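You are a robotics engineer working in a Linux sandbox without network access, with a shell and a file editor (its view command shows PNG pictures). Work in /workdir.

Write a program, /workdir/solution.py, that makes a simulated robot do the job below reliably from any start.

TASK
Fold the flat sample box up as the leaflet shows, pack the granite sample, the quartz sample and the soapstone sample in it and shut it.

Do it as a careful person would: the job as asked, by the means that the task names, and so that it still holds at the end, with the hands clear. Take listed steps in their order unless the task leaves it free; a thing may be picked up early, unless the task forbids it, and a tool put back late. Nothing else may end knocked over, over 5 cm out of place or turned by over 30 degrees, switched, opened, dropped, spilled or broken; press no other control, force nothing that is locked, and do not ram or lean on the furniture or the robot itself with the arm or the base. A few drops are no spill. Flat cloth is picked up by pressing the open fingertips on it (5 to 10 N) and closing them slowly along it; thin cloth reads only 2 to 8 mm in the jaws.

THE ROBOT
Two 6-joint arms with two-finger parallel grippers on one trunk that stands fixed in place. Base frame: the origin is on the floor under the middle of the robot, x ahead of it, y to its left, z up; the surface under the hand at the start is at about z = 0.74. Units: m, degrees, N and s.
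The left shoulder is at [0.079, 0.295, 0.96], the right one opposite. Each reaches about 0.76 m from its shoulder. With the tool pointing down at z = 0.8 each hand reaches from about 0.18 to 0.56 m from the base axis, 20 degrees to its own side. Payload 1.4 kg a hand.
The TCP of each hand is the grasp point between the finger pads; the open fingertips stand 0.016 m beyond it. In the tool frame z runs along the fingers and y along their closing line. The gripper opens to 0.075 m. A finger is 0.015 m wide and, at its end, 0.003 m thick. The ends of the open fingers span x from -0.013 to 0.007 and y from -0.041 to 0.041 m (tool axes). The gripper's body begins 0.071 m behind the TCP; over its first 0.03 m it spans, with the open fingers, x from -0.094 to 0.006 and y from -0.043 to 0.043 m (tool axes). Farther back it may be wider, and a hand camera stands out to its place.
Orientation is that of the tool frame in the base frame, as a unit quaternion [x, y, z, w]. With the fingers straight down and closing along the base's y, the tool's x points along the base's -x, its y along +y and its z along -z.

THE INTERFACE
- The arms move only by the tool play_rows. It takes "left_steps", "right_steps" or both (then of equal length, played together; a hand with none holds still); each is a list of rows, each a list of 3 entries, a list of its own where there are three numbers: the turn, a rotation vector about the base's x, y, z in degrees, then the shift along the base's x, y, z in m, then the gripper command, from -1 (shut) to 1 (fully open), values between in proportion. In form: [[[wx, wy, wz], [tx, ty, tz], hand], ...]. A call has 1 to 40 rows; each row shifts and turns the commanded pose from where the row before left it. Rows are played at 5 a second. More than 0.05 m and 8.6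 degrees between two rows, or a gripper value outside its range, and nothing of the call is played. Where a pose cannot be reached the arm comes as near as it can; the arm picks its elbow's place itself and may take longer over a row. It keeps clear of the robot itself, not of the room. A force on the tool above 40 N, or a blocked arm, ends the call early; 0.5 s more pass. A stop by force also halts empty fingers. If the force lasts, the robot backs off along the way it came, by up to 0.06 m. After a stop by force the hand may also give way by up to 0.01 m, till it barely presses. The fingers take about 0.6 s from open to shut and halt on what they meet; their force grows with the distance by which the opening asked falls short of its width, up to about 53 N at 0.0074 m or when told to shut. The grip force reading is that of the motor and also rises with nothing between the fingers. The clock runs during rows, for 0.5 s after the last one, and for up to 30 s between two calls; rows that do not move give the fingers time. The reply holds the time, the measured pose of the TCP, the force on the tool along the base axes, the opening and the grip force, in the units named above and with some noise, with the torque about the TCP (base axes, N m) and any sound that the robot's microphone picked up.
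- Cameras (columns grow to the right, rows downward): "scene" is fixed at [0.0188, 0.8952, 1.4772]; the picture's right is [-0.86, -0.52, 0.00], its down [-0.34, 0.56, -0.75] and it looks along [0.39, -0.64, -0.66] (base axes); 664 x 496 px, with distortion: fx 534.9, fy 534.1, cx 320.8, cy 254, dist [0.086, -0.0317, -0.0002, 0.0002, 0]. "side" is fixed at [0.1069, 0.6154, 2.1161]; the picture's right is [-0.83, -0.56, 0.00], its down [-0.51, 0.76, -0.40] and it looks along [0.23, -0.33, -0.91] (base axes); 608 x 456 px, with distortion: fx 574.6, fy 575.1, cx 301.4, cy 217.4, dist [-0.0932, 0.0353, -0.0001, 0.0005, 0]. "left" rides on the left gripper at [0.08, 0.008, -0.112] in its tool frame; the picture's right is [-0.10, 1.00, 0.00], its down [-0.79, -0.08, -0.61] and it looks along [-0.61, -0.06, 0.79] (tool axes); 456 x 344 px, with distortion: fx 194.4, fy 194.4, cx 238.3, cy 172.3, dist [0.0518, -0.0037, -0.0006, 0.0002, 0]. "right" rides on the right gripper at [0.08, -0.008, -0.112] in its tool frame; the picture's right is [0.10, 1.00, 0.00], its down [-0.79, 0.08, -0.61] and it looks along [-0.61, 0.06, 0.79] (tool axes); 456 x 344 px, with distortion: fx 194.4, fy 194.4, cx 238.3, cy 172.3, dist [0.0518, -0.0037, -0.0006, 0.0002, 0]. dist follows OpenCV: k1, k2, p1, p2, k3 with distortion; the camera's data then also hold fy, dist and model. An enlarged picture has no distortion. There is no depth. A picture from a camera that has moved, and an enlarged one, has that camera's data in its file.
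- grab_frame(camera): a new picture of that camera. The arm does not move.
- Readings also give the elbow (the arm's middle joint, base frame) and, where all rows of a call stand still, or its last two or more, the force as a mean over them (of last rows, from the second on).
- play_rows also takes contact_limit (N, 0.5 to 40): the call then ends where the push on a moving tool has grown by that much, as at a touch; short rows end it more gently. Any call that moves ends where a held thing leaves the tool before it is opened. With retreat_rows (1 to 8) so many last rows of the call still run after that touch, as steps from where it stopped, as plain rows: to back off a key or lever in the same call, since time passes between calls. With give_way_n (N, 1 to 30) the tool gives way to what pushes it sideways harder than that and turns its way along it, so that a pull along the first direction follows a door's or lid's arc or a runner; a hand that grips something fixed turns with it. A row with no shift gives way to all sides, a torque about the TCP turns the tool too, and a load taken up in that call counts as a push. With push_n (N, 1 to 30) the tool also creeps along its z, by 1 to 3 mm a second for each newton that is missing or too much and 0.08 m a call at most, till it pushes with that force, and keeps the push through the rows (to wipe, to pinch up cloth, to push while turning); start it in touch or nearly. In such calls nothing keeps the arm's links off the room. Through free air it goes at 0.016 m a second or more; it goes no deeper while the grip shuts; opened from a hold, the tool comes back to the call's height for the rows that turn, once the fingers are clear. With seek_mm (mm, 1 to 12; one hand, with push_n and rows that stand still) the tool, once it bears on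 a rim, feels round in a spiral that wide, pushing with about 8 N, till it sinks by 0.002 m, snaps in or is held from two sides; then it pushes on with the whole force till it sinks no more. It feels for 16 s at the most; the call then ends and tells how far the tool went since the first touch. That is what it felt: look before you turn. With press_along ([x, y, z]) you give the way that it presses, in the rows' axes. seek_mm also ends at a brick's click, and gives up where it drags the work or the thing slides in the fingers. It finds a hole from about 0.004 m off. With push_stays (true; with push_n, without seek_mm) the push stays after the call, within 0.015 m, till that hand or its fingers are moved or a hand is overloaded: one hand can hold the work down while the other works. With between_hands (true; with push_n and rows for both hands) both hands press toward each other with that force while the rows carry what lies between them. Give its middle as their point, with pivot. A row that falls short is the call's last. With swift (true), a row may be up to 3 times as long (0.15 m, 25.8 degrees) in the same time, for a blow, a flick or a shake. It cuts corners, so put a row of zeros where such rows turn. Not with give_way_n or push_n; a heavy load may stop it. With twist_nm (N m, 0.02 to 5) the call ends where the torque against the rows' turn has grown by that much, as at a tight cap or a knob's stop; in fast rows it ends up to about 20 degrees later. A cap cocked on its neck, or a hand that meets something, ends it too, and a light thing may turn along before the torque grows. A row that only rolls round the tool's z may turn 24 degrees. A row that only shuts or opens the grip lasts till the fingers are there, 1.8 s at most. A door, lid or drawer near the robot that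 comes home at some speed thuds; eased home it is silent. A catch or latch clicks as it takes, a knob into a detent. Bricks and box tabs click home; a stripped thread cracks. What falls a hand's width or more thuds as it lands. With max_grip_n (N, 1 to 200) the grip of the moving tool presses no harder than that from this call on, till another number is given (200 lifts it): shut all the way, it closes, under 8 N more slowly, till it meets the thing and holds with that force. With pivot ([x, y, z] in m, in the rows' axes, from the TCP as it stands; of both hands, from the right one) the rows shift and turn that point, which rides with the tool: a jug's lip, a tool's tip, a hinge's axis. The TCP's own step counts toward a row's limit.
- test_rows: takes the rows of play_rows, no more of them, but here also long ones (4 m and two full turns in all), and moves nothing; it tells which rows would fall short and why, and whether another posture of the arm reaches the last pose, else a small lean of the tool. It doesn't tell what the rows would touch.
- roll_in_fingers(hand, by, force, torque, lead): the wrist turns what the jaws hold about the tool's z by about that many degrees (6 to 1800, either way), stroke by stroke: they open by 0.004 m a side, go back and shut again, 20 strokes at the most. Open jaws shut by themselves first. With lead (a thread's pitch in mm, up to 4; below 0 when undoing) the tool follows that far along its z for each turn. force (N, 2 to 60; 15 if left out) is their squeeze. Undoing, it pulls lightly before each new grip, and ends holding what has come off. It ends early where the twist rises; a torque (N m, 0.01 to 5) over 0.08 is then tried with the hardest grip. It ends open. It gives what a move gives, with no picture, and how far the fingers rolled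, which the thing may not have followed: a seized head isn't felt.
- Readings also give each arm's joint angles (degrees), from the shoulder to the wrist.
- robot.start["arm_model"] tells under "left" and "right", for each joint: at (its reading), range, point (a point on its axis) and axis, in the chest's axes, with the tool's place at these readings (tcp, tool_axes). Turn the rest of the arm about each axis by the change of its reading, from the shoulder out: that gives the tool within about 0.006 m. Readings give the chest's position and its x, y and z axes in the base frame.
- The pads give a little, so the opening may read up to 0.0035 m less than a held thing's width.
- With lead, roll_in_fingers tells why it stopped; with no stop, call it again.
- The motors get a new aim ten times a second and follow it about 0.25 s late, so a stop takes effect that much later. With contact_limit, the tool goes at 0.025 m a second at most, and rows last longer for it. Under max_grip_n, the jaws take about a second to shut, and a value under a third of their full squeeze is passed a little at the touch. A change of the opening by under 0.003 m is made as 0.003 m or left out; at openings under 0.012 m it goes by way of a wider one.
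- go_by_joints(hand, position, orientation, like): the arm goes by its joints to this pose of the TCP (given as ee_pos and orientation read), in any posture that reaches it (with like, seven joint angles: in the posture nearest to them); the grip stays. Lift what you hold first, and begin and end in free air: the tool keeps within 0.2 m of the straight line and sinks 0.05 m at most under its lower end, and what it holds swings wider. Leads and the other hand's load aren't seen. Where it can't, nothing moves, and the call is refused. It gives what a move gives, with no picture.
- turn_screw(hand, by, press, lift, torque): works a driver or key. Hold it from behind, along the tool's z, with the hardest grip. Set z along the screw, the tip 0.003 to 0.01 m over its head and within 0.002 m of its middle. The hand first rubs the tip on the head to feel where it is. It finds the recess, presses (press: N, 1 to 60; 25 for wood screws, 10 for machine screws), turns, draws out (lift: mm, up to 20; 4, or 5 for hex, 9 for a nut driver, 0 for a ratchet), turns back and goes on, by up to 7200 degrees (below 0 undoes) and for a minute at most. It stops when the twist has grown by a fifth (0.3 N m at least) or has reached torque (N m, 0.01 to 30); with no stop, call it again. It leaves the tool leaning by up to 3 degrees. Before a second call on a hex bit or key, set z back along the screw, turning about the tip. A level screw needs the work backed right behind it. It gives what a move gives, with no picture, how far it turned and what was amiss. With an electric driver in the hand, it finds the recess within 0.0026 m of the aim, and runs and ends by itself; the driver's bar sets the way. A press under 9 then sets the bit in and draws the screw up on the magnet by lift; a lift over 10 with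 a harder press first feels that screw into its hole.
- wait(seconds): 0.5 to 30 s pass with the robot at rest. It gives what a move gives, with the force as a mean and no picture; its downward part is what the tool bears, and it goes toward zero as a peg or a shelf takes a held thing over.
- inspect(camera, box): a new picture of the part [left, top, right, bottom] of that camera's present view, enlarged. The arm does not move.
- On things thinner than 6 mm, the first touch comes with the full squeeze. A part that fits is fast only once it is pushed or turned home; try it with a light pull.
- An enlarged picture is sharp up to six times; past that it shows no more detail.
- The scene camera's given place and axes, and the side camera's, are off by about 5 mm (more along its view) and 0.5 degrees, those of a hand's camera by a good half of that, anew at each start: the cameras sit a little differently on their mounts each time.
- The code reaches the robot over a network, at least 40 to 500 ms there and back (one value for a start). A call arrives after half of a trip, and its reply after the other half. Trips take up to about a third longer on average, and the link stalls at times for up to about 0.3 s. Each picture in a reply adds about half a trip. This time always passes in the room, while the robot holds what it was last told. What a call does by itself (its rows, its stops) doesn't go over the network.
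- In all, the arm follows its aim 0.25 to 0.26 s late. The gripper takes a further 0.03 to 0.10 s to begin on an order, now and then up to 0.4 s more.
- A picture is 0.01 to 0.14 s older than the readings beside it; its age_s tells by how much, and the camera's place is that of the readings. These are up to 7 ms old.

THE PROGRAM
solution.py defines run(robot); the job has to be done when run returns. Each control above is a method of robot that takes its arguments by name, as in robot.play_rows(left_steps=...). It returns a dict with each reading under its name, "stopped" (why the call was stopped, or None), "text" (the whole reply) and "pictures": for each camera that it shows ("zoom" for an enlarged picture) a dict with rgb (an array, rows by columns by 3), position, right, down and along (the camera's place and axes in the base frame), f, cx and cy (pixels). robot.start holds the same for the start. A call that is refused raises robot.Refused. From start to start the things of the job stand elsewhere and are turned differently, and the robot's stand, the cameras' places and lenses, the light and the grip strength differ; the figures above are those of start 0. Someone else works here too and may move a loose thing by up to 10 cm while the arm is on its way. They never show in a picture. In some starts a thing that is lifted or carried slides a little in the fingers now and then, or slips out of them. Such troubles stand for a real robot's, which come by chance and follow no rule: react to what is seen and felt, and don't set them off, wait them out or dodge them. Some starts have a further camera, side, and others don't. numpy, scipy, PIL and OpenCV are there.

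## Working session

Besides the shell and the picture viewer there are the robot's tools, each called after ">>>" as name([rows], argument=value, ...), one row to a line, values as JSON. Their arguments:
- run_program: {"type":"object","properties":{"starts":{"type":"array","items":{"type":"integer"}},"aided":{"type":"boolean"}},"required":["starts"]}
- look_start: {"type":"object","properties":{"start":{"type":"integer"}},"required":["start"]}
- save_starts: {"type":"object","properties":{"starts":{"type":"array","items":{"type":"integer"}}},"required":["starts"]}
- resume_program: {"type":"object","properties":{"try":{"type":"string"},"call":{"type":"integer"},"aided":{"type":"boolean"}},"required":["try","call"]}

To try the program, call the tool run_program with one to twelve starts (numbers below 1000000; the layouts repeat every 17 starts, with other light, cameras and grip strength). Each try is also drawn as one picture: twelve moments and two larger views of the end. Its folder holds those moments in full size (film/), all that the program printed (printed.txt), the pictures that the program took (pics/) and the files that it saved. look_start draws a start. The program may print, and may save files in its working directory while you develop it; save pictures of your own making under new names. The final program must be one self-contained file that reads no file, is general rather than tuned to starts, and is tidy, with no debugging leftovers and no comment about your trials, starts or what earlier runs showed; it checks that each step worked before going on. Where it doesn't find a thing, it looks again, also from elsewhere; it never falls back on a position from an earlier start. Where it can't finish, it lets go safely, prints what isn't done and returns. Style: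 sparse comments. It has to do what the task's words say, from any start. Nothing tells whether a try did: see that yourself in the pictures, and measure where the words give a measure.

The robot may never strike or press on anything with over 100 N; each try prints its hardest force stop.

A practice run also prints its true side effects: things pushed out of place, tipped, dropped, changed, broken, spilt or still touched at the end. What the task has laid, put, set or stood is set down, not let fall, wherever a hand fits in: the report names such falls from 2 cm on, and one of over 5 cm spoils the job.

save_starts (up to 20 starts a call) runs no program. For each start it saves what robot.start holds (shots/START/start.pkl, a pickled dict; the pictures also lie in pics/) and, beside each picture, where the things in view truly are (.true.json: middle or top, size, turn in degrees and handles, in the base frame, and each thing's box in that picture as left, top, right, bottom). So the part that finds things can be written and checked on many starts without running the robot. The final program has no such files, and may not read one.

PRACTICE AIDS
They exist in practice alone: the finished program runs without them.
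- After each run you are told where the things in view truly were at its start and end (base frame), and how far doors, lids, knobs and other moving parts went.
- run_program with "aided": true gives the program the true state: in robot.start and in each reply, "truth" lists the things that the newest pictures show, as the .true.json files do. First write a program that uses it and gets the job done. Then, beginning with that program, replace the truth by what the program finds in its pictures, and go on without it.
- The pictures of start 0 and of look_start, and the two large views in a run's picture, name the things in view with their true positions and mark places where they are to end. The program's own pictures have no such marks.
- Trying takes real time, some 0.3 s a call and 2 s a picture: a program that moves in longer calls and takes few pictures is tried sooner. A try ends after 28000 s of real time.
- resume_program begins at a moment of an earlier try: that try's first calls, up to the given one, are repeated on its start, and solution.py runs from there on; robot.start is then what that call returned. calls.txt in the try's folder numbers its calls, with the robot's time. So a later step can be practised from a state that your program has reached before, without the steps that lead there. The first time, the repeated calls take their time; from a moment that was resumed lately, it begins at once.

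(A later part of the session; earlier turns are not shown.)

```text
truly, at the start (base frame, m): flat sample box middle [0.327, 0.181, 0.741], turned -100.0 degrees; granite sample middle [0.325, -0.084, 0.764], turned -21.0 degrees; flat sample box inside top [0.329, 0.181, 0.743], turned -100.0 degrees; quartz sample middle [0.396, -0.114, 0.764], turned -26.0 degrees; soapstone sample middle [0.468, -0.145, 0.764], turned -22.0 degrees; stone sample board middle [0.396, -0.114, 0.747], turned -23.0 degrees; flat sample box right side middle [0.306, 0.065, 0.741], turned to 0.0 degrees (shut 90.0, open 0.0); flat sample box front wall middle [0.225, 0.2, 0.741], turned to -0.0 degrees (shut 90.0, open 0.0); flat sample box right front ear middle [0.203, 0.084, 0.741], turned to -0.0 degrees (shut 90.0, open 0.0); flat sample box right back ear middle [0.407, 0.047, 0.741], turned to 0.0 degrees (shut 90.0, open 0.0); flat sample box back wall middle [0.429, 0.163, 0.741], turned to -0.0 degrees (shut 90.0, open 0.0); flat sample box wall top middle [0.201, 0.204, 0.741], turned to -0.0 degrees (shut 90.0, open 0.0); flat sample box inner wall middle [0.177, 0.208, 0.741], turned to -0.0 degrees (shut 90.0, open 0.0); flat sample box left side middle [0.348, 0.298, 0.741], turned to 0.0 degrees (shut 90.0, open 0.0); flat sample box left front ear middle [0.244, 0.316, 0.741], turned to -0.0 degrees (shut 90.0, open 0.0); flat sample box left back ear middle [0.449, 0.28, 0.741], turned to 0.0 degrees (shut 90.0, open 0.0)
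truly, at the end (base frame, m): flat sample box middle [0.387, 0.326, 0.741], turned -179.0 degrees; granite sample middle [0.329, 0.324, 0.753], turned 1.0 degrees; flat sample box inside top [0.387, 0.325, 0.743], turned -179.0 degrees; quartz sample middle [0.439, 0.325, 0.753], turned 0.0 degrees; soapstone sample middle [0.384, 0.317, 0.753], turned 1.0 degrees; flat sample box wall top middle [0.387, 0.405, 0.784], turned to 94.9 degrees (shut 90.0, open 0.0); flat sample box right side middle [0.291, 0.325, 0.763], turned to 90.6 degrees (shut 90.0, open 0.0); flat sample box front wall middle [0.386, 0.408, 0.763], turned to 89.4 degrees (shut 90.0, open 0.0); flat sample box right lid wing middle [0.295, 0.321, 0.765], turned to 89.3 degrees (shut 90.0, open 0.0); flat sample box inner wall middle [0.387, 0.401, 0.763], turned to 84.1 degrees (shut 90.0, open 0.0); flat sample box lid flap middle [0.387, 0.397, 0.761], turned to 84.3 degrees (shut 90.0, open 0.0); scrap tray middle [0.55, -0.295, 0.753], turned -90.0 degrees; stone sample board middle [0.396, -0.114, 0.747], turned -23.0 degrees; flat sample box lid middle [0.387, 0.319, 0.781], turned to 95.2 degrees (shut 90.0, open 0.0); flat sample box left front ear middle [0.456, 0.406, 0.763], turned to 89.5 degrees (shut 90.0, open 0.0); flat sample box right back ear middle [0.316, 0.247, 0.763], turned to 89.4 degrees (shut 90.0, open 0.0)
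truly, parts that move: flat sample box right side turns from 90 (shut) to 0 (open) degrees: 0 at the start, 0 to 149.8 on the way, 90.6 at the end; flat sample box front wall turns from 90 (shut) to 0 (open) degrees: -0 at the start, -0 to 90.7 on the way, 89.4 at the end; flat sample box right front ear turns from 90 (shut) to 0 (open) degrees: -0 at the start, -33.2 to 153.3 on the way, 89.6 at the end; flat sample box right back ear turns from 90 (shut) to 0 (open) degrees: 0 at the start, -33.7 to 156.5 on the way, 89.4 at the end; flat sample box back wall turns from 90 (shut) to 0 (open) degrees: -0 at the start, -0.5 to 90.7 on the way, 87.2 at the end; flat sample box wall top turns from 90 (shut) to 0 (open) degrees: -0 at the start, -0 to 94.9 on the way, 94.9 at the end; flat sample box inner wall turns from 90 (shut) to 0 (open) degrees: -0 at the start, -0 to 111.1 on the way, 84.1 at the end; flat sample box left side turns from 90 (shut) to 0 (open) degrees: 0 at the start, 0 to 141.9 on the way, 89.8 at the end
DONE
```

```bash
cd /workdir && ls runs | grep ^106 && cat lg && ./lg 106_start17824 200 | tail -70
```

```text
106_start10948
106_start17379
106_start17824
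106_start2042
106_start25002
106_start32456
106_start3647
106_start36942
106_start43405
106_start45227
106_start45430
106_start48125
#!/bin/bash
# lg [run prefix glob] [width]
for d in $(ls -d /workdir/runs/${1:-$(ls /workdir/runs | tail -1 | cut -c1-3)}*); do echo "#### $(basename $d)"; sed 's/np.float64//g; s/; the commanded pose is now the measured one//; s/ (the readings are from after the stop)//; s/ {.stopped in row.*//' $d/log.txt | grep -v "play_rows   {'stops so far" | cut -c1-${2:-170}; done
  look #403 lesc 0.78  [-4 -11 1] 4/0 -6/0 -4/0 sc 73 74 [0 0 0] OFF top=-6
TROUBLE the front wall does not come up
   at #403 left=78 lfe=88 lbe=87 right=92 rfe=87 rbe=86
  look #430 rileleleleleleririscsi 0.71  [-4 -10 0] 2/0 -3/0 -2/0 sc 400 401 [0 0 0] 
  look #430 rileleleleleleririscsi 0.73  [-4 -10 0]   
  look #430 rileleleleleleririscsi 0.73  [-4 -10 0]   
  stone granite 0.66 err [-2 -5] 1 true [-83 421 24] 0
  stone quartz 0.66 err [3 -6] 3 true [-159 409 24] 0
  stone soapstone 0.54 err [6 -5] -2 true [-236 397 24] 0
bench [0.371 0.318 -176.000] 0.65 cost 0.04 
drag left ('left', 0, 0, 1) 2 2 [0.026 0.005 -4.954]
front (0, -1) ('right', 0.055, 38, 1) 0.77
  propped #447 tip [70 43 17] gap 55.5 sq 4 F [2 -1 16] 78 92
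  look #449 le 0.67  [-4 -10 0]   
  look #451 le 0.71  [-4 -10 0]   
  lifted #462 tip [7 -84 85] gap 55.4 sq 0 F [-2 -3 -1] 0 0 0
  look #465 lesc 0.78  [-3 -10 1] 6/0 -7/0 -5/0 sc 79 78 [0 0 0] OFF top=-7
  look #467 le 0.68  [-4 -9 0]   OFF top=-6
  lifted #478 tip [5 -84 85] gap 55.4 sq 0 F [-3 -3 -1] 0 0 0
  look #481 lesc 0.80  [-4 -10 1] 5/0 -6/0 -4/0 sc 79 78 [0 0 0] OFF top=-6
  look #483 le 0.61  [-4 -10 1]   
  lifted #494 tip [6 -85 85] gap 55.4 sq 0 F [-3 -3 -1] 0 0 0
  look #497 lesc 0.76  [-4 -10 1] 5/0 -6/0 -5/0 sc 79 78 [0 0 0] OFF top=-6
TROUBLE the front wall does not come up
   at #497 left=78 lfe=88 lbe=87 right=92 rfe=87 rbe=86
  look #524 rileleleleleleririscsi 0.72  [-4 -10 0] 3/-0 -4/0 -3/0 sc 371 372 [0 0 0] 
  look #524 rileleleleleleririscsi 0.73  [-4 -10 0]   
  review right est 76 best 72 true 79 sc 202 near 213 far 128
  look #524 rileleleleleleririscsi 0.73  [-4 -10 0]   
  stone granite 0.68 err [-1 -6] 2 true [-65 422 24] 0
  stone quartz 0.66 err [2 -5] 2 true [-142 416 24] 0
  stone soapstone 0.56 err [7 -5] -1 true [-220 411 24] 0
front (10, -1) ('right', 0.045, 44, 1) 0.72
  look #528 ri 0.61  [-4 -10 -0]   
  propped #532 tip [70 35 17] gap 56.3 sq 8 F [3 3 15] 78 92
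  look #534 le 0.74  [-4 -10 -0]   
  look #536 le 0.67  [-4 -10 -0]   
  lifted #547 tip [5 -85 85] gap 54.8 sq 0 F [-2 -3 -2] 0 -0 -0
  look #550 lesc 0.78  [-4 -10 0] 4/0 -6/-0 -4/-0 sc 70 70 [0 0 0] OFF top=-6
  look #552 le 0.66  [-4 -10 0]   
  lifted #563 tip [8 -83 84] gap 54.8 sq 0 F [-2 -3 -1] 0 0 0
  look #566 lesc 0.77  [-4 -10 0] 5/0 -6/0 -4/0 sc 69 68 [0 0 0] OFF top=-6
  look #568 le 0.62  [-3 -10 0]   
  lifted #579 tip [6 -83 83] gap 54.8 sq 0 F [-2 -3 0] 0 -0 -0
  look #582 lesc 0.76  [-3 -10 0] 5/0 -6/-0 -4/-0 sc 69 68 [0 0 0] OFF top=-6
TROUBLE the front wall does not come up
   at #582 left=78 lfe=88 lbe=87 right=92 rfe=87 rbe=86
  look #609 rileleleleleleririscsi 0.73  [-4 -9 1] 3/0 -4/-0 -3/-0 sc 387 387 [0 0 0] 
  look #609 rileleleleleleririscsi 0.74  [-4 -9 1]   
  review right est 76 best 72 true 79 sc 136 near 149 far 74
  look #609 rileleleleleleririscsi 0.74  [-4 -9 1]   
  stone granite 0.66 err [-2 -5] 1 true [-61 424 24] 0
  stone quartz 0.61 err [1 -6] 1 true [-139 418 24] 0
  stone soapstone 0.49 err [-2 -5] -2 true [-216 412 24] 0
front (10, -1) ('right', 0.055, 44, 1) 0.65
  propped #618 tip [71 44 17] gap 55.9 sq 5 F [2 1 16] 78 92
  look #620 le 0.66  [-4 -11 -0]   
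  look #622 le 0.67  [-5 -10 -0]   
  lifted #633 tip [8 -83 84] gap 55.2 sq 0 F [-5 -4 -1] 0 -0 0
  look #636 lesc 0.77  [-4 -10 -0] 5/0 -6/-0 -5/0 sc 67 67 [0 0 0] OFF top=-6
  look #638 le 0.63  [-3 -10 -0]   
  lifted #648 tip [6 -84 83] gap 55.2 sq 0 F [-3 -3 -1] 0 -0 0
  look #651 lesc 0.79  [-5 -10 -0] 4/0 -5/-0 -4/0 sc 67 66 [0 0 0] 
  look #653 le 0.63  [-4 -10 -0]   
  lifted #664 tip [7 -84 83] gap 55.2 sq 0 F [-2 -2 -1] 0 -0 0
  look #667 lesc 0.80  [-4 -10 -0] 5/0 -6/-0 -5/0 sc 67 66 [0 0 0] OFF top=-6
TROUBLE the front wall does not come up
   at #667 left=78 lfe=88 lbe=87 right=92 rfe=87 rbe=86
GAVE UP the front wall does not come up
end left=78 lfe=88 lbe=87 right=79 rfe=87 rbe=86
```

```bash
cd /workdir && cat src/j_fold.py
```

```text
# ---------------------------------------------------------------- folding

FRONTS = [{'front': f, 'top': c / 2, 'inner': c / 2} for f in range(0, 91, 10) for c in (0, 15, 40, 65, 90, 115, 145, 180)]
LOCKED = {'front': 90, 'top': 88, 'inner': 92, 'left': 90, 'right': 90, 'left front ear': 90, 'right front ear': 90}
SHUT = {'back': 88, 'lid': 93, 'flap': 85, 'left wing': 90, 'right wing': 90}
AJAR = {'back': 53, 'lid': 48, 'flap': 52}
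LIDS = [{'back': back, 'lid': lid} for back in range(48, 89, 10) for lid in range(3, 94, 10)]


def need(worth, what):
    if worth < -.3:
        raise Trouble('there is no room to ' + what)


class Folder(Worker):
    """The single folds. The left hand folds; the right one pins the card and sweeps the lid over."""

    def plan_crease(self, box, name):
        options = []
        for hand, stance in itertools.product(SIDE, itertools.product((0, .025, -.025), (0, 8, -8, 16, -16), (1, -1))):
            ways = [Lever(box, name, stance, rest).bent(angle) for rest, angle in ((0, 0), (14, 72), (60, 160))]
            options.append((abs(stance[0]) * 3 + abs(stance[1]) / 50, hand, ways, stance))
        return self.choose(options, [box.folded({name: angle}) for angle in (0, 72, 150)])

    def crease(self, name, least, aim):
        """Overbend a panel in stages until it stays at the angle aimed at."""
        if self.box.angle[name] >= least:
            return
        worth, hand, stance, _ = self.plan_crease(self.box, name)
        log('crease', name, hand, stance, '%.2f' % worth)  #dbg
        need(worth, 'fold the ' + name)
        self.park(OTHER[hand])
        self.travel(hand, Lever(self.box, name, stance, 0).way(0, OPEN, up=.07))
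        self.look(hand, loose=2)
        self.shapes = bends(name)
        full = np.interp(aim, *SPRING[::-1])
        for _ in range(9):
            rest = max(self.box.angle[name], 0)
            if rest >= least:
                return self.withdraw(hand)
            goal = 36 if rest < 9 else min(full, Lever(self.box, name, stance, rest).reach())
            reached = self.bend(hand, name, stance, rest, goal)
            for ear in EARS:
                if ear.startswith(name) and reached > 135:
                    self.world.expect(ear, min(self.box.angle[ear], (138 - reached) * .9), 6)
            self.check((hand, 'scene'), {name: max(rest, np.interp(reached, *SPRING))}, 3 if reached > 110 else 5)
            lack = aim - self.box.angle[name]
            if goal >= full and reached > full - 10 and lack < 25:
                least -= 2 * (full >= 170 and rest > 75)
                full = min(full + lack, 170)
        raise Trouble('the %s does not stay folded' % name)

    def bend(self, name, panel, stance, rest, goal):
        hand, lever = self.hands[name], Lever(self.box, panel, stance, rest)
        self.glide(name, lever.way(lever.tilt, OPEN, up=.015))
        self.look(name)
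        lever = Lever(self.box, panel, stance, rest)
        seat = 7 * (rest < 9)
        self.settle(name, lever.way(lever.tilt, OPEN, up=.004), .0015)
        self.press(name, [lever.way(lever.tilt, OPEN, press=3, seat=.4 * seat), lever.way(lever.tilt, OPEN, press=20, seat=seat)],
                   pace=.01)
        angle = rest
        if rest < 9:
            pry_log(self, name, panel, lever, angle)  #dbg
            # A flat panel is lifted by its edge, through the friction of a light squeeze.
            self.jaws(name, 0, max_grip_n=14)
            slack = max(hand.gap - lever.shape(rest)[1], -.005)
            pry_log(self, name, panel, lever, angle)  #dbg
            while angle < goal - 4 and hand.gap > lever.shape(angle)[1] + slack - .007:
                if not self.follow({name: [lever.bent(a, True) for a in angle + np.arange(1.5, 10, 1.5)]}, pace=.01):
                    break
                angle += 9
                pry_log(self, name, panel, lever, angle)  #dbg
        else:
            angles = np.linspace(rest, goal, int((goal - rest) / 3) + 2)
            for part in [angles] if goal < 110 else [angles[:-7], angles[-7:], [goal] * 8]:
                if not self.follow({name: [lever.bent(a) for a in part]}, pace=.01, max_grip_n=14):
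                    break
                angle = part[-1] if goal < 110 else lever.reached(self.here(name), hand.gap)
        state(self, name, '  bend %s %.0f->%.0f' % (panel, rest, angle), panel)  #dbg
        tilt = lever.shape(angle)[0]
        gaps = np.linspace(hand.gap, OPEN, int((OPEN - hand.gap) / .012) + 2)[1:]
        self.work(name, [lever.way(tilt, gap, press=14) for gap in gaps]
                  + [lever.way(tilt, OPEN, press=3), lever.way(tilt, OPEN, up=.015)], max_grip_n=200)
        hand.trim *= 0
        return angle

    def plan_ears(self, box, names):
        """Worth, the lean for each ear, and the right hand's pose on the lid."""
        best = -9, None, None
        for away in (0, 12, 24):
            worth, leans, ways = 1 - away / 100, {}, []
            for name in names:
                angles = min(box.angle[name], 0) - 27, 8, 50, 105, 155
                choices = (away,) if 'back' in name else (0, 12, -12, -24)
                options = [(abs(lean) / 150, 'left', ear_ways(box, name, lean, angles), lean) for lean in choices]
                value, _, leans[name], path = self.choose(options, [box.folded({name: a}) for a in angles])
                worth, ways = min(worth, value), ways + path
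            if worth > best[0]:
                value, hold = self.plan_hold('right', box, grid((-.04, 0, .04), (.22, .245, .27)), (0, 12, 24, 36), .07, 20,
                                             self.swept('left', ways))
                best = max(best, (min(worth, value), leans, hold), key=lambda plan: plan[0])
        return best

    def loose_ears(self):
        return [name for name in EARS if self.box.angle[name] < 78]

    def fold_ears(self):
        names = self.loose_ears()
        if not names:
            return
        worth, leans, hold = self.plan_ears(self.box, names)
        log('ears', leans, '%.2f' % worth)  #dbg
        need(worth, 'fold the ears')
        self.park('left')
        self.pin('right', hold)
        for name in names:
            self.fold_ear(name, leans[name])
        self.travel('left', self.lookout('left', -12))
        views = [self.picture('left')]
        self.park('left')
        self.unpin()
        self.world.disturb()
        self.review(views + self.pictures(self.fixed, self.box.folded(dict.fromkeys(EARS, 0)).rim()), [*SIDE, *EARS])
        if self.loose_ears():
            raise Trouble('an ear does not stay folded')

    def fold_ear(self, name, lean):
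        self.travel('left', ear_ways(self.box, name, lean, [self.box.angle[name] - 27])[0].moved(Z * .055))
        self.shapes = bends(name)
        self.look('left', shapes=self.shapes)
        for goal, tilt in ((154, 8), (162, 12), (168, 12)):
            box = self.box
            first = box.angle[name] - 27
            self.glide('left', ear_ways(box, name, lean, [first])[0].moved(Z * .055))
            self.settle('left', ear_ways(box, name, lean, [first])[0], .002)
            self.stroke('left', ear_ways(box, name, lean, np.linspace(first + 10, goal, 18), tilt), 6, most=6, gain=.6, pace=.012)
            state(self, 'left', '  ear %s' % goal, name, 'left', 'right')  #dbg
            self.call('wait', seconds=2)
            self.work('left', ear_ways(box, name, lean, np.linspace(145, 60, 7), 0))
            state(self, 'left', '  released', name, 'left', 'right')  #dbg
            self.withdraw('left', Z * .055)
            self.check(('left', 'scene'), {name: 86})
            if self.box.angle[name] >= 78:
                return
        raise Trouble('the %s does not stay folded' % name)

    def plan_front(self, box):
        """Worth, the left hand's stance, and the right hand's pose on the floor."""
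        keys, options = ROLL[[0, 4, 7, 11]], []
        boxes = [box.folded(dict(zip(('front', 'top', 'inner'), angles))) for angles in [(0, 0, 0), *keys[:, :3]]]
        for stance in itertools.product((0, 10, -10, 15), (1, -1)):
            ways = [front_way(box, stance, *LIFT[0])] + [roll_way(box, stance, *key) for key in keys]
            ways[1] = ways[1].moved(Z * .025 - box.v * .015)
            options.append((abs(stance[0]) / 100, 'left', ways, stance))
        worth, _, stance, ways = self.choose(options, boxes)
        options = [(abs(prop[2] - 38) / 150 + (prop[1] - .025) * 7, 'right', [prop_way(box, prop)], prop)
                   for prop in itertools.product(SIDE, (.025, .035, .045, .055), (32, 38, 44, 50), (1,))]
        value, _, prop, _ = self.choose(options, [box], self.swept('left', ways))
        return min(worth, value), stance, prop

    def front_shape(self):
        angle = self.box.angle
        return angle['front'], angle['top'] + angle['inner']

    def front_locked(self):
        front, curl = self.front_shape()
        return front > 83 and curl > 168

    def fold_front(self):
        """Raise the front wall, roll the inner wall over the ears and press its tabs into the slots."""
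        if not self.front_locked():
            worth, stance, prop = self.plan_front(self.box)
            log('front', stance, prop, '%.2f' % worth)  #dbg
            need(worth, 'fold the front wall')
            self.park('left')
            self.prop_wall(prop)
            self.travel('left', front_way(self.box, stance, -190, 60, 12, 55))
            self.look('left')
            self.shapes = FRONTS
            for _ in range(3):
                if self.front_shape()[0] < 15:
                    self.lift_front(stance)
            if self.front_shape()[0] < 15:
                raise Trouble('the front wall does not come up')
            self.roll_front(stance)
            self.expect(LOCKED, 5)
            self.lock_front(stance)
            self.hold = 'right', prop_way(self.box, prop, PROP + OPEN, 4)
            self.follow({'right': [prop_way(self.box, prop, PROPPED, 8), self.hold[1]]})
            self.unpin()
        self.seat_front()

    def prop_wall(self, stance):
        """Pin the floor and hold a side wall upright, as a stop for the front wall."""
        wide = PROP + OPEN
        self.travel('right', prop_way(self.box, stance, wide).moved(Z * .055))
        self.look('right')
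        box = self.box
        way = prop_way(box, stance, wide)
        self.settle('right', way.moved(Z * .008), .0015)
        self.follow({'right': [way.moved(0 * Z), way, way]}, pace=.01)
        self.follow({'right': [prop_way(box, stance, u) for u in (.108, .102, .098, PROPPED, PROPPED)]}, pace=.01)
        self.hold = 'right', prop_way(box, stance)
        self.world.expect(stance[0], 91, 2)
        state(self, 'right', '  propped', 'left', 'right')  #dbg

    def lift_front(self, stance):
        box = self.box
        self.glide('left', front_way(box, stance, -186, 25, 12, 55))
        self.look('left')
        box = self.box
        self.settle('left', front_way(box, stance, -180, 4, 12, 55), .001)
        keys = [LIFT[0]] * 3 + keyed(LIFT, (3, 3, 2, 2, 2, 3, 3))
        self.stroke('left', [front_way(box, stance, *key) for key in keys], every=3, gain=0, pace=.008)
        state(self, 'left', '  lifted', 'front', 'top', 'inner')  #dbg
        self.work('left', [front_way(box, stance, *key) for key in LEAVE])
        self.hands['left'].trim *= 0
        self.check(('left', 'scene'), {'front': 27, 'top': 1, 'inner': 1})

    def roll_front(self, stance):
        box, (front, curl) = self.box, self.front_shape()
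        ways = [roll_way(box, stance, *key) for key in roll_keys(front, max(curl, 2))]
        toward = rot(-box.u, max(front + curl, 90)) @ Z
        self.glide('left', ways[0].moved(-toward * .018 + Z * .025))
        self.settle('left', ways[0].moved(-toward * .012), .001)
        self.settle('left', ways[0].moved(-toward * .003), .001)
        self.stroke('left', ways[1:], pace=.008)

    def lock_front(self, stance):
        """Squeeze the double wall shut by small strokes, then draw the inner wall down with the pads."""
        box, hand, clicks = self.box, self.hands['left'], self.clicks

        def way(tilt, z, gap, ask=0., press=0.):
            return front_way(box, stance, -83.5, z, tilt, gap * 1000, up=-press, ask=ask * 1000)

        self.jaws('left', 0)
        for _ in range(6):
            state(self, 'left', '  squeezed', 'front', 'top', 'inner')  #dbg
            if not .0096 < hand.gap < .022:
                break
            self.work('left', [way(8, 15, hand.gap, press=4)] * 2)
            self.work('left', [way(5, 15, hand.gap + .003, hand.gap + .005)] * 2)
            self.settle('left', way(1, 8, hand.gap - .003, hand.asked), .001)
            self.work('left', [way(1, 8, .011)] * 2)
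            self.jaws('left', 0, rows=5)
        if not .007 < hand.gap < .0105:
            raise Trouble('the inner wall does not come down')
        for again in range(4):
            if again:
                self.work('left', [way(0, 8, .009)] * 2)
                self.jaws('left', .014, rows=4)
                self.settle('left', way(0, 17, .012, .014), .0015)
            self.jaws('left', 0, rows=10, max_grip_n=12)
            self.press('left', [way(0, 8, .009, press=press) for press in (10, 15, 20, 24, 28, 28, 28)])
            state(self, 'left', '  drawn', 'front', 'top', 'inner')  #dbg
            if self.clicks >= clicks + 2:
                break
        self.work('left', [way(0, 8, .009)] * 2)
        self.jaws('left', .022, rows=4, max_grip_n=200)
        self.withdraw('left', Z * .075)
        self.check(('left', 'scene'), LOCKED, 3)

    def seat_front(self):
        self.travel('left', horn_way(self.box, -5, up=.03))
        self.look('left')
        if self.front_locked():
            self.land('left', lambda box: horn_way(box, -5, 12))
            box = self.box
            self.follow({'left': [horn_way(box, -5, press) for press in (20, 27, 33, 33, 33, 33)]}, pace=.01)
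            state(self, 'left', '  seated', 'front', 'top', 'inner')  #dbg
            self.follow({'left': [horn_way(box, -5, 10), horn_way(box, -5)]})
            self.withdraw('left')
            self.check(('left', 'scene'), LOCKED, 3)
        if not self.front_locked():
            raise Trouble('the front wall does not stay locked')

    def plan_swing(self, box):
        angles = 0, 50, 98
        options = [(abs(stance[0]) * 3 + abs(stance[1]) / 100, 'left', [swing_way(box, stance, a, .003) for a in angles], stance)
                   for stance in itertools.product((0, .03, -.03), (0, 15, -15, 30, -30), (1, -1))]
        return self.choose(options, [box.folded({'back': a}) for a in angles])

    def raise_lid(self):
        """Take the lid by its flap and bend the back wall up, so that the lid stays raised."""
        if self.box.angle['back'] > 35:
            return
        worth, _, stance, _ = self.plan_swing(self.box)
        log('swing', stance, '%.2f' % worth)  #dbg
        need(worth, 'raise the lid')
        self.park('right')
        way = swing_way(self.box, stance, self.box.angle['back'], .035)
        self.travel('left', way.moved(-way.R[:, 2] * .045))
        self.look('left')
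        box, first = self.box, max(self.box.angle['back'], 0)
        self.shapes = bends('back')
        self.settle('left', swing_way(box, stance, first, .035), .002)
        self.jaws('left', 0, max_grip_n=30)
        if self.hands['left'].gap < .001:
            raise Trouble('the flap is not in the fingers')
        self.stroke('left', [swing_way(box, stance, a, 0, 1) for a in np.linspace(first + 4, 100, 25)],
                    every=5, most=1.5, gain=.3, pace=.015)
        state(self, 'left', '  swung', 'back', 'lid', 'flap')  #dbg
        self.call('wait', seconds=2)
        self.work('left', [swing_way(box, stance, a, 0, .3) for a in np.linspace(95, 52, 10)])
        self.jaws('left', .04, max_grip_n=200)
        self.withdraw('left', -self.here('left').R[:, 2] * .045)
        self.world.expect('back', 48, 5)
        self.travel('left', horn_way(box, 42, up=.04))
        self.check(('left', 'scene', 'side'), {'back': 48, 'lid': 3, 'flap': box.angle['flap']})
        if self.box.angle['back'] <= 35:
            raise Trouble('the lid does not stay raised')

    def plan_sweep(self, box):
        options = [(abs(stance[0] - .02) * 3 + abs(stance[1]) / 100, 'right', [sweep_way(box, stance, *key) for key in SWEEP[::3]], stance)
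                   for stance in itertools.product((0, .02, .04), (0, -15, -25), (1, -1))]
        return self.choose(options, [box.folded({'back': back, 'lid': lid}) for back, lid in ((48, 0), (90, 0), (90, 70))])

    def shut_lid(self):
        """The right hand sweeps the lid over; the flap slides down the left hand's fingers into the box."""
        worth, _, stance, _ = self.plan_sweep(self.box)
        log('sweep', stance, '%.2f' % worth)  #dbg
        need(worth, 'shut the lid')
        self.travel('left', horn_way(self.box, 42, up=.025))
        self.look('left', loose=2)
        self.land('left', lambda box: horn_way(box, 42, 18))
        self.hold = 'left', horn_way(self.box, 42, 18)
        state(self, 'left', '  horn set')  #dbg
        first = sweep_way(self.box, stance, *SWEEP[0])
        self.travel('right', first.moved(self.box.v * .07))
        self.glide('right', first)
        self.look('right', loose=.3)
        self.shapes = LIDS
        self.stroke('right', [sweep_way(self.box, stance, *key) for key in keyed(SWEEP, [3])], gain=.4, pace=.012)
        state(self, 'right', '  over', 'back', 'lid', 'flap', 'left wing', 'right wing')  #dbg
        self.hold = None
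        self.expect(AJAR, 6)
        self.tuck(stance)
        self.park('right')
        self.withdraw('left')
        self.inspect_lid()

    def tuck(self, stance):
        box = self.box

        def both(lean, inward, z, press):
            self.follow({'left': [horn_way(box, lean, 24, inward)] * 2, 'right': [sweep_way(box, stance, -15, z, -2, -press)] * 2},
                        pace=.01, turn=4)
            state(self, 'left', '  horn %d' % lean, 'back', 'lid', 'flap')  #dbg
            state(self, 'right', '       ')  #dbg
            return self.here('right').tip[2] - TABLE

        def lid(z, press):
            self.follow({'right': [sweep_way(box, stance, -15, z, -2, -press, 58)] * 2}, pace=.01)

        for key in ((32, 2, 78, 3), (22, 3.5, 76, 4), (12, 4.5, 74, 5), (4, 4.5, 72, 6)):
            high = both(*key)
        for press in (8, 10, 12, 14, 16):
            if both(4, 4.5, 64, press) < high - .012:
                break
        for key in ((12, 3, 60, 11), (22, 2, 58, 11), (28, 1, 56, 5)):
            low = both(*key)
        if low > .066:
            lid(75, 0)
            self.withdraw('right', Z * .05 + box.v * .1)
            raise Trouble('the flap does not go in')
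        self.follow({'left': [horn_way(box, *key) for key in ((30, 12), (33, 5), (35, 0))]})
        self.withdraw('left', Z * .02 - box.v * .04)
        state(self, 'right', '  horn off', 'back', 'lid', 'flap')  #dbg
        for z, press in ((50, 6), (46.5, 10), (46.5, 15)):
            lid(z, press)
        self.call('wait', seconds=2)
        lid(46.5, 0)
        self.withdraw('right')

    def inspect_lid(self):
        """The lid is shut if card covers the whole top and lies level."""
        self.expect(SHUT, 3)
        self.shapes = ()
        self.travel('left', self.lookout('left', -8))
        views = self.look('left', 'scene', 'side', loose=2)
        P = np.array([self.box.at(u, v, .047) for u, v in grid(np.linspace(-.075, .075, 12), np.linspace(-.055, .06, 8))])
        covers = [(view.read(view.cardness(), P) > 0).sum() / view.sees(P).sum() for view in views if view.sees(P).mean() > .5]
        log('  covers', fmt(covers, 2), '%.0f %.0f' % (self.box.angle['back'], self.box.angle['lid']))  #dbg
        self.park('left')
        if max(covers, default=0) < .8 or self.box.angle['back'] + self.box.angle['lid'] < 174:
            self.expect(AJAR, 6)
            self.shapes = LIDS
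            raise Trouble('the lid does not stay shut')
```

```bash
cd /workdir && cat src/i_ways.py src/h_work.py
```

```text
# ---------------------------------------------------------------- finger paths, in the box's frame

PROP, PROPPED = .04, .0955
SPRING = (13, 170), (0, 97)     # bend given, angle kept


class Lever:
    """One finger pins the parent panel while the other takes the free edge round the crease."""
    TILT = 35

    def __init__(self, box, name, stance, rest):
        along, self.skew, self.k = stance
        self.pivot, self.axis, self.out = box.hinge(name)
        self.depth, self.rest = .0428 if name in SIDE else .034, rest
        self.inset = min(self.depth + .003, OPEN - .006 - self.depth * cos(max(rest - 6, 0)))
        self.pin = self.pivot + self.axis * along - self.out * self.inset + Z * THICK / 2
        self.tilt = max(self.chord(rest)[0] - 21, -2.3)

    def reach(self):
        """The farthest bend. The hand turns with the edge, which slides on the pad only once it stands steep to it."""
        angle = next((a for a in range(60, 120) if self.shape(a)[0] >= self.TILT), 120)
        return 170 if angle - self.TILT >= 61 else angle

    def reached(self, way, gap):
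        """The bend that an opening tells of, allowing for the pinning finger having crept."""
        self.inset = max((self.pivot - way.p - way.R @ fingertip(-self.k, gap)) @ self.out, .02)
        return min(range(60, 176), key=lambda angle: abs(self.shape(angle)[1] - gap))

    def chord(self, angle):
        """Slope and length of the line from the pinning finger to the free edge."""
        x = self.inset + self.depth * cos(angle) + THICK / 2 * sin(angle)
        z = self.depth * sin(angle) - THICK / 2 * (1 + cos(angle))
        return np.degrees(np.arctan2(z, x)), np.hypot(x, z)

    def shape(self, angle):
        """Tilt and opening of the jaws that hold the panel at an angle."""
        slope, length = self.chord(angle)
        tilt = min(self.TILT, self.tilt + slope - self.chord(self.rest)[0])
        if angle > 90 + tilt:
            return tilt, (self.inset * sin(angle) + THICK / 2 * (1 + cos(angle))) / sin(angle - tilt)
        return tilt, length * cos(slope - tilt)

    def way(self, tilt, gap, up=0., press=0., seat=0., lift=0 * Z, pull=0.):
        R = rot(self.axis, tilt) @ rot(self.out, self.skew) @ frame(-Z, self.k * self.out)
        x = .007 * np.sign(-R[2, 0]) * min(1, abs(self.skew) / 3)
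        inner, outer = fingertip(-self.k, gap, x), fingertip(self.k, gap, x)
        return Way(R, self.pin + Z * (up + .003 * max(sin(tilt), 0)), at=inner, gap=gap,
                   pushes=[(inner, -Z * press - lift), (outer, lift - Z * seat - self.out * pull)])

    def bent(self, angle, squeezing=False):
        share = min(1, (angle - self.rest) / (5 + .6 * self.rest))
        way = self.way(*self.shape(angle), press=22, lift=rot(self.axis, angle) @ Z * 6 * share,
                       pull=np.interp(angle, (60, 130), (7, 3)) * share)
        way.gap = 0 if squeezing else way.gap - np.interp(angle, (70, 110), (.006, 0))
        return way


def pinch_way(box, name, u, v, heading, k, gap):
    """The jaws on both faces of a panel, pointing along it."""
    R = box.Rs[PANEL[name]]
    return Way(frame(R @ [cos(heading), sin(heading), 0], k * R[:, 2]), box.on(name, u, v), gap=gap)


def wall_way(box, stance, gap):
    wall, v, skew, k = stance
    return pinch_way(box, wall, SIDE[wall] * .134, v, 90 + SIDE[wall] * 90 + skew, k, gap)


def ear_ways(box, name, lean, angles, tilt=8):
    """One finger takes an ear round and squeezes it against its wall, which the other backs."""
    wall = name.split()[0]
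    inward, out = -SIDE[wall] * box.u, box.v * (-1 if 'front' in name else 1)
    k = -np.sign(frame(-Z, inward)[:, 0] @ out)
    root = box.folded({wall: 86}).on(wall, SIDE[wall] * .122, .0786 * (out @ box.v))
    ways = []
    for a in angles:
        # Pushed high up or near its crease, the ear would tip its wall in and dig into the card below.
        R = rot(box.u, lean) @ rot(box.v, SIDE[wall] * np.interp(a, (-25, 8, 45, 105), (0, tilt, tilt, 0))) @ frame(-Z, k * inward)
        radius = np.interp(a, (50, 100), (.043, .036))
        across = radius * sin(a) + .002 * (a > 90)
        gap = max(0, across + np.interp(a, (120, 155), (.01, .002)))
        push = (inward * cos(a) - out * sin(a)) * np.interp(a, (0, 60, 120, 150), (0, 1.3, 1.3, 0))
        ways.append(Way(R, root + inward * across + out * radius * cos(a), at=[0, k * gap / 2, .004], gap=gap,
                        pushes=[(fingertip(k, gap), push)]))
    return ways


def front_axes(box, stance, tilt):
    skew, k = stance
    return rot(box.u, tilt) @ rot(box.v, skew) @ frame(-Z, k * box.v)


def front_way(box, stance, v, z, tilt, gap, inward=0., up=0., ask=None):
    """The outer fingertip at a place (mm) before the front wall."""
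    at = fingertip(-stance[1], gap / 1000)
    return Way(front_axes(box, stance, tilt), box.at(0, v / 1000, z / 1000), at=at,
               gap=(gap if ask is None else ask) / 1000, pushes=[(at, box.v * inward + Z * up)])


def prop_way(box, stance, u=PROPPED, press=17):
    """One finger pins the floor; the other, outside a side wall, has its pad at u and holds that wall upright."""
    wall, v, lean, k = stance
    R = rot(box.v, -2 * SIDE[wall]) @ rot(box.u, -lean) @ frame(-Z, k * SIDE[wall] * box.u)
    gap = u - PROP
    at = fingertip(-k, gap, foremost(R, -Z)[0])
    return Way(R, box.at(SIDE[wall] * PROP, v, THICK), at=at, gap=gap, pushes=[(at, -Z * press)])


LIFT = [(-179, .6, 12, 55, 0, -6), (-173, .6, 12, 55, 6, -6), (-173, 1, 12, 55, 5, 0), (-172, 8, 14, 55, 5, .6),
        (-169, 20, 18, 55, 4.8, .6), (-160, 38, 22, 55, 4.5, .3), (-146, 55, 24, 55, 4, .3), (-131, 66, 24, 55, 3.5, .5)]
LEAVE = [(-150, 62, 24, 55, 1, 0), (-165, 70, 24, 55, 0, 0), (-200, 75, 24, 55, 0, 0)]

# Angles of front, top and inner wall; tilt; pushes across and along the inner wall; play of the jaws; backing push.
ROLL = np.array([(10, 1, 1, 35, 0, 0, -9, 0), (41, 3, 3, 35, 1.8, .5, -9, 0), (62, 6, 5, 22, 2.4, .5, -9, 0),
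                 (87, 7, 6, 7, 2.8, .5, -9, 0), (90, 16, 12, 6, 6, .8, -9, 0), (90, 34, 12, 8, 6.2, 1, 0, 0),
                 (90, 56, 12, 12, 6, .5, 8, 0), (90, 78, 13, 14, 7, -.5, 8, 0), (90, 86, 26, 10, 9, 0, 3, 1.5),
                 (90, 88, 48, 5, 8, 0, 0, 5), (90, 90, 68, 3, 8, 0, -1, 9), (90, 90, 90, 3, 9, 0, -2, 10)])


def roll_way(box, stance, front, top, inner, tilt, across, along, play, backing):
    """The inner finger takes the inner wall up and over, the outer one backs the front wall."""
    k, shaped = stance[1], box.folded({'front': front, 'top': top, 'inner': inner})
    _, d, n = shaped.Rs[PANEL['inner']].T
    p = shaped.on('inner', 0, -.1628, -THICK / 2 - .0102 * max(0, sin(min(98 - tilt - front - top - inner, 90))))
    apex = shaped.on('front', 0, -.1253, -THICK / 2)
    back = np.interp(top + inner, (80, 100), (.003, 0))
    gap = np.clip(((p - apex) @ box.v - back + play / 1000) / cos(tilt), 0, OPEN)
    at = fingertip(k, gap + 2 * back)
    return Way(front_axes(box, stance, tilt), p, at=at, gap=gap,
               pushes=[(at, n * across + d * along), (fingertip(-k, gap) - Z * max(0, (apex - p)[2]), box.v * backing)])


def roll_keys(front, curl):
    """The rolling motion, taken up where the front wall and the curl of its two creases now stand."""
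    totals = ROLL[:, :3].sum(1)
    keys = []
    for total in np.arange(front + curl, 274, 4.5):
        key = np.array([np.interp(total, totals, column) for column in ROLL.T])
        if key[1] + key[2] < curl:
            key[:3] = total - curl, curl / 2, curl / 2
        key[4:6] *= min(1, (total - front - curl) / 14)
        keys.append(key)
    return keys


def horn_way(box, lean, press=0., inward=0., up=0.):
    """Both fingertips on top of the front wall; their flat side guides the flap in."""
    at = np.array([-.007, 0, TIP])
    return Way(rot(box.u, lean) @ frame(-Z, box.u), box.at(0, -.0785, .0468 + up), at=at, gap=.04,
               pushes=[(at, -Z * press), (X * .007, box.v * inward)])


def stone_way(stone, stance, gap, up=0., press=0.):
    k, tilt = stance
    y = k * np.array([cos(stone.yaw), sin(stone.yaw), 0])
    R = rot(y, tilt) @ frame(-Z, y)
    return Way(R, stone.p + Z * (.004 + up), at=foremost(R, -Z) * (X + Z), gap=gap, pushes=[(0 * Z, -Z * press)])


def draw_way(stone, stance, behind, up, press=0., pull=0.):
    """The open fingertips slanting over a stone, at a place measured from the middle of its top."""
    heading, lean = stance
    d = np.array([cos(heading), sin(heading), 0])
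    R = frame(-d * sin(lean) - Z * cos(lean), np.cross(d, Z))
    at = foremost(R, -Z)
    return Way(R, stone.p + Z * (STONE[2] + up) - d * behind, at=at, gap=.06, pushes=[(at, d * pull - Z * press)])


def swing_way(box, stance, angle, gap, pull=0.):
    """The flap pinched, with the lid swung up about the foot of the back wall."""
    u, skew, k = stance
    flap = box.angle['flap'] + np.interp(angle, (0, 40, 100), (8, 4, -14))
    way = pinch_way(box.folded({'back': angle * .93, 'lid': angle * .07, 'flap': flap}), 'flap', u, .306, skew - 90, k, gap)
    r = unit(way.p - box.at(u, .0815))
    return way.pushing(0 * Z, (np.cross(box.u, r) * 1.3 + r) * pull * min(1, angle / 12))


SWEEP = [(185, 85, 0, 0), (150, 85, -.3, .2), (115, 84, -1.6, 0), (84, 82, -3, 0), (53, 80, -4, -1.5), (20, 79, -3, -2),
         (-10, 79, -2, -1.5)]


def sweep_way(box, stance, v, z, back, up, tilt=60):
    """The shut fingers at a place (mm) on the back of the lid."""
    u, heading, k = stance
    d = rot(Z, heading) @ -box.v
    R = frame(d * sin(tilt) - Z * cos(tilt), np.cross(Z, d)) @ rot(Z, 90 * k)
    at = foremost(R, np.cross(box.u, box.R @ [0, v - 81.5, z - 30]) * .003) * (Y + Z)
    return Way(R, box.at(u, v / 1000, z / 1000), at=at, gap=0, pushes=[(at, box.R @ [0, back, up])])
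# ---------------------------------------------------------------- skills

NEAR, FAR = (0, 95, 75), (10, 85, 65)
PARKING = {'left': -62, 'right': -10}


def keyed(keys, steps):
    """Rows that lead from the first key through the others, with so many steps for each stretch."""
    keys = np.array(keys, float)
    return [a + (b - a) * t for a, b, n in zip(keys, keys[1:], itertools.cycle(steps)) for t in np.linspace(0, 1, n + 1)[1:]]


def bends(name):
    return [{name: a} for a in range(-48 if name in EARS else 0, 113, 4)]


def foremost(R, along):
    """The point of the shut fingertips that leads in a direction."""
    w = np.clip(R.T @ along / .1, -1, 1)
    return np.array([.007 * w[0], .003 * w[1], TIP])


class Worker(Planner):
    """Looking, choosing a stance, pinning the card with one hand and working on it with the other."""

    def __init__(self, robot):
        super().__init__(robot)
        self.hold = None        # the hand that pins the card, and its pose
        self.shapes = ()        # the shapes that the fold in hand may have been left in

    @property
    def box(self):
        return self.world.box

    def pictures(self, cameras, around):
        return [self.picture(c, None if c in SIDE else around) for c in cameras if c in SIDE or c in self.fixed]

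    def look(self, *cameras, loose=1., shapes=()):
        """Correct the estimate by new pictures; where they fit it poorly, look again, with the fixed cameras too."""
        around = np.vstack([self.box.folded(shape).rim() for shape in [{}, *shapes[::7]]])
        views = self.pictures(cameras, around)
        self.world.disturb(.003 * loose, 1.2 * loose)
        if not self.world.accept(views, self.world.trial(views, shapes), .42):
            self.call('wait', seconds=1.5)
            views = self.pictures([*cameras, *[name for name in self.fixed if name not in cameras]], around)
            if not self.world.update(views, shapes):
                raise Trouble('the box is not where it was')
        return views

    def review(self, views, names):
        """Judge anew how each of these panels stands."""
        for name in names:
            shapes = [{name: self.box.angle[name]}] + bends(name)
            scores = rate_shapes(views, self.box, shapes)
            review_log(self, name, shapes, scores)  #dbg
            if scores.max() > scores[0] + 9:
                self.expect(shapes[scores.argmax()], 5)
        if not self.world.update(views):
            raise Trouble('the box is not where it was')

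    def expect(self, angles, doubt):
        for name, angle in angles.items():
            self.world.expect(name, angle, doubt)

    def check(self, cameras, expected, doubt=5):
        """See how the fold in hand has turned out."""
        self.expect(expected, doubt)
        self.look(*cameras, loose=1.7, shapes=self.shapes)

    def lookout(self, name, turn, pitch=NEAR):
        p, R = self.world.tool(name, np.radians([turn, *pitch, 90, 0]))
        return Way(R, p)

    def parked(self, name):
        return self.solid(name, np.radians([PARKING[name], *NEAR, 90, 0]), OPEN)

    def park(self, name):
        way = self.lookout(name, PARKING[name])
        if norm(self.here(name).p - way.p) > .03:
            self.travel(name, way, 0)

    def withdraw(self, name, shift=.06 * Z):
        """Take a hand out of touch, as far as it can reach."""
        self.hands[name].trim *= 0
        here = self.here(name)
        for share in (1, .75, .5, .25):
            if self.world.joints(name, here.p + shift * share, here.R)[1] > 1:
                return self.glide(name, here.moved(shift * share), step=.02)
        hand = self.hands[name]
        return self.play({name: [(hand.command(raised(hand.posture, 6)), None)]})

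    def choose(self, options, boxes, other=None):
        """The best of the options (cost, hand, ways, stance): its worth, hand, stance and ways."""
        best = -9, None, None, None
        for cost, name, ways, stance in sorted(options, key=lambda option: option[0]):
            if 1 - cost > best[0]:
                worth = self.rate(name, ways, boxes, other or self.parked(OTHER[name]), best[0] + cost) - cost
                if worth > best[0]:
                    best = worth, name, stance, ways
        return best

    def swept(self, name, ways):
        solids = [self.solid(name, self.world.joints(name, way.p, way.R)[0], way.gap) for way in ways]
        P, r = (np.concatenate(column) for column in zip(*solids))
        kept = np.unique(np.c_[np.round(P / .02), r], axis=0, return_index=True)[1]
        return P[kept], r[kept]

    def plan_hold(self, name, box, spots, leans, gap, force, other):
        """The best way of pinning the flat card at one of the spots: its worth and the pose."""
        rim = box.rim()
        upright, options = rim[rim[:, 2] > TABLE + .012], []
        for (u, v), lean, heading, k in itertools.product(spots, leans, range(0, 360, 20), (1, -1)):
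            d = np.array([cos(heading), sin(heading), 0])
            if d @ unit(box.at(u, v) - self.hands[name].arm.points[0]) < .3:
                continue
            z, across = d * sin(lean) - Z * cos(lean), np.cross(Z, d)
            for y in [across] if gap else [across, np.cross(z, across)]:
                R = frame(z, k * y)
                at = foremost(R, -Z)
                way = Way(R, box.at(u, v, THICK), at=at, gap=gap, pushes=[(at, -Z * force)])
                room = finger_distance((upright - way.p) @ R, gap).min() / .015
                options.append((lean / 300 + max(0, 1 - room), name, [way], way))
        worth, _, way, _ = self.choose(options, [box], other)
        return worth, way

    def land(self, name, way_on):
        """Set the fingertips down on their spot of the box before they push, and again if they are seen off it."""
        offset = np.zeros(3)
        for tolerance in (.0025, .003, .0035, .005):
            way = way_on(self.box)
            self.settle(name, way.moved(offset + Z * .005), .001)
            self.follow({name: [way.moved(offset + Z * z) for z in (.003, .001, -.001, -.002)]
                         + [way.eased(share) for share in (.15, .4, .7, 1, 1)]}, pace=.01)
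            log('   landed', fmt((way.tip - self.here(name).tip) @ self.box.R * 1000))  #dbg
            self.look(name, loose=.3)
            miss = way_on(self.box).tip - self.here(name).tip
            log('     seen', fmt(miss @ self.box.R * 1000))  #dbg
            if abs(miss @ self.box.v) < tolerance:
                return
            offset += .5 * np.clip(miss, -.006, .006) * (X + Y)
            self.follow({name: [way.eased(.3), way.moved(Z * .008)]})
            self.hands[name].trim *= 0
        raise Trouble('the %s hand finds no footing' % name)

    def pin(self, name, way):
        self.travel(name, way.moved(Z * .05))
        self.look(name)
        self.glide(name, way.moved(Z * .008))
        self.follow({name: [way.moved(0 * Z), way, way]}, pace=.01)
        self.hold = name, way

    def unpin(self):
        if self.hold:
            (name, way), self.hold = self.hold, None
            self.follow({name: [way.moved(0 * Z)]})
            self.withdraw(name)
            self.park(name)

    def work(self, name, ways, **options):
        """Follow the ways while the other hand, if it pins the card, takes up their pushes."""
        paths = {name: ways}
        if self.hold:
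            holder, pin = self.hold
            paths[holder] = [pin.pushing(pin.pushes[0][0], -.5 * sum(f for _, f in way.pushes) * (X + Y)) for way in ways]
        if not self.follow(paths, **options) and self.jammed:
            raise Trouble('the %s hand met too much resistance' % name)

    def press(self, name, ways, **options):
        """Push in place; more lightly if the force stops that."""
        try:
            self.work(name, ways, **options)
        except Trouble:
            self.work(name, [ways[-1].eased(share) for share in (.2, .4, .55, .7)], **options)

    def stroke(self, name, ways, every=2, most=3., gain=.5, pace=.01):
        """Work along the ways, pushing harder where the fingertips fall behind."""
        hand, extra = self.hands[name], np.zeros(3)
        for i in range(0, len(ways), every):
            part = [way.pushing(Z * TIP, extra) for way in ways[i:i + every]]
            self.work(name, part, pace=pace)
            miss = part[-1].tip - self.here(name).tip
            trace(self, name, i, miss, extra)  #dbg
            p, R, P, A = hand.arm.chain(hand.q)
            J = np.cross(A, p + R @ Z * TIP - P)
            extra = extra + gain * np.linalg.solve(J.T @ (J / SERVO[:, None]), miss)
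            extra *= min(1, most / max(norm(extra), 1e-9))

    def set_down(self, name):
        """Lower what a hand holds until it rests."""
        here = self.here(name)
        depth = max(here.tip[2] - TABLE, 0)
        self.follow({name: [here.moved(-Z * z) for z in np.arange(0, depth + .004, .004)]}, contact_limit=12)

    def let_go(self):
        """Stop pushing, open, back off and park both hands from wherever they are."""
        self.hold = None
        order = sorted(SIDE, key=lambda name: -self.here(name).p[2])
        for stage, name in itertools.product(range(2), order):
            hand = self.hands[name]
            hand.trim *= 0
            try:
                if stage == 0:
                    if hand.asked < .03 < hand.gap and hand.squeeze > 25:
                        self.set_down(name)
                    self.play({name: [(hand.command(hand.posture), hand.gap + .012)] * 3}, max_grip_n=200)
                    continue
                if self.clearance(self.standing(name), self.box) < .03:
                    self.withdraw(name, -self.here(name).R[:, 2] * .03)
                    self.withdraw(name)
                self.park(name)
            except (Trouble, self.robot.Refused) as trouble:
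                log('   let go:', trouble)  #dbg
                continue
```

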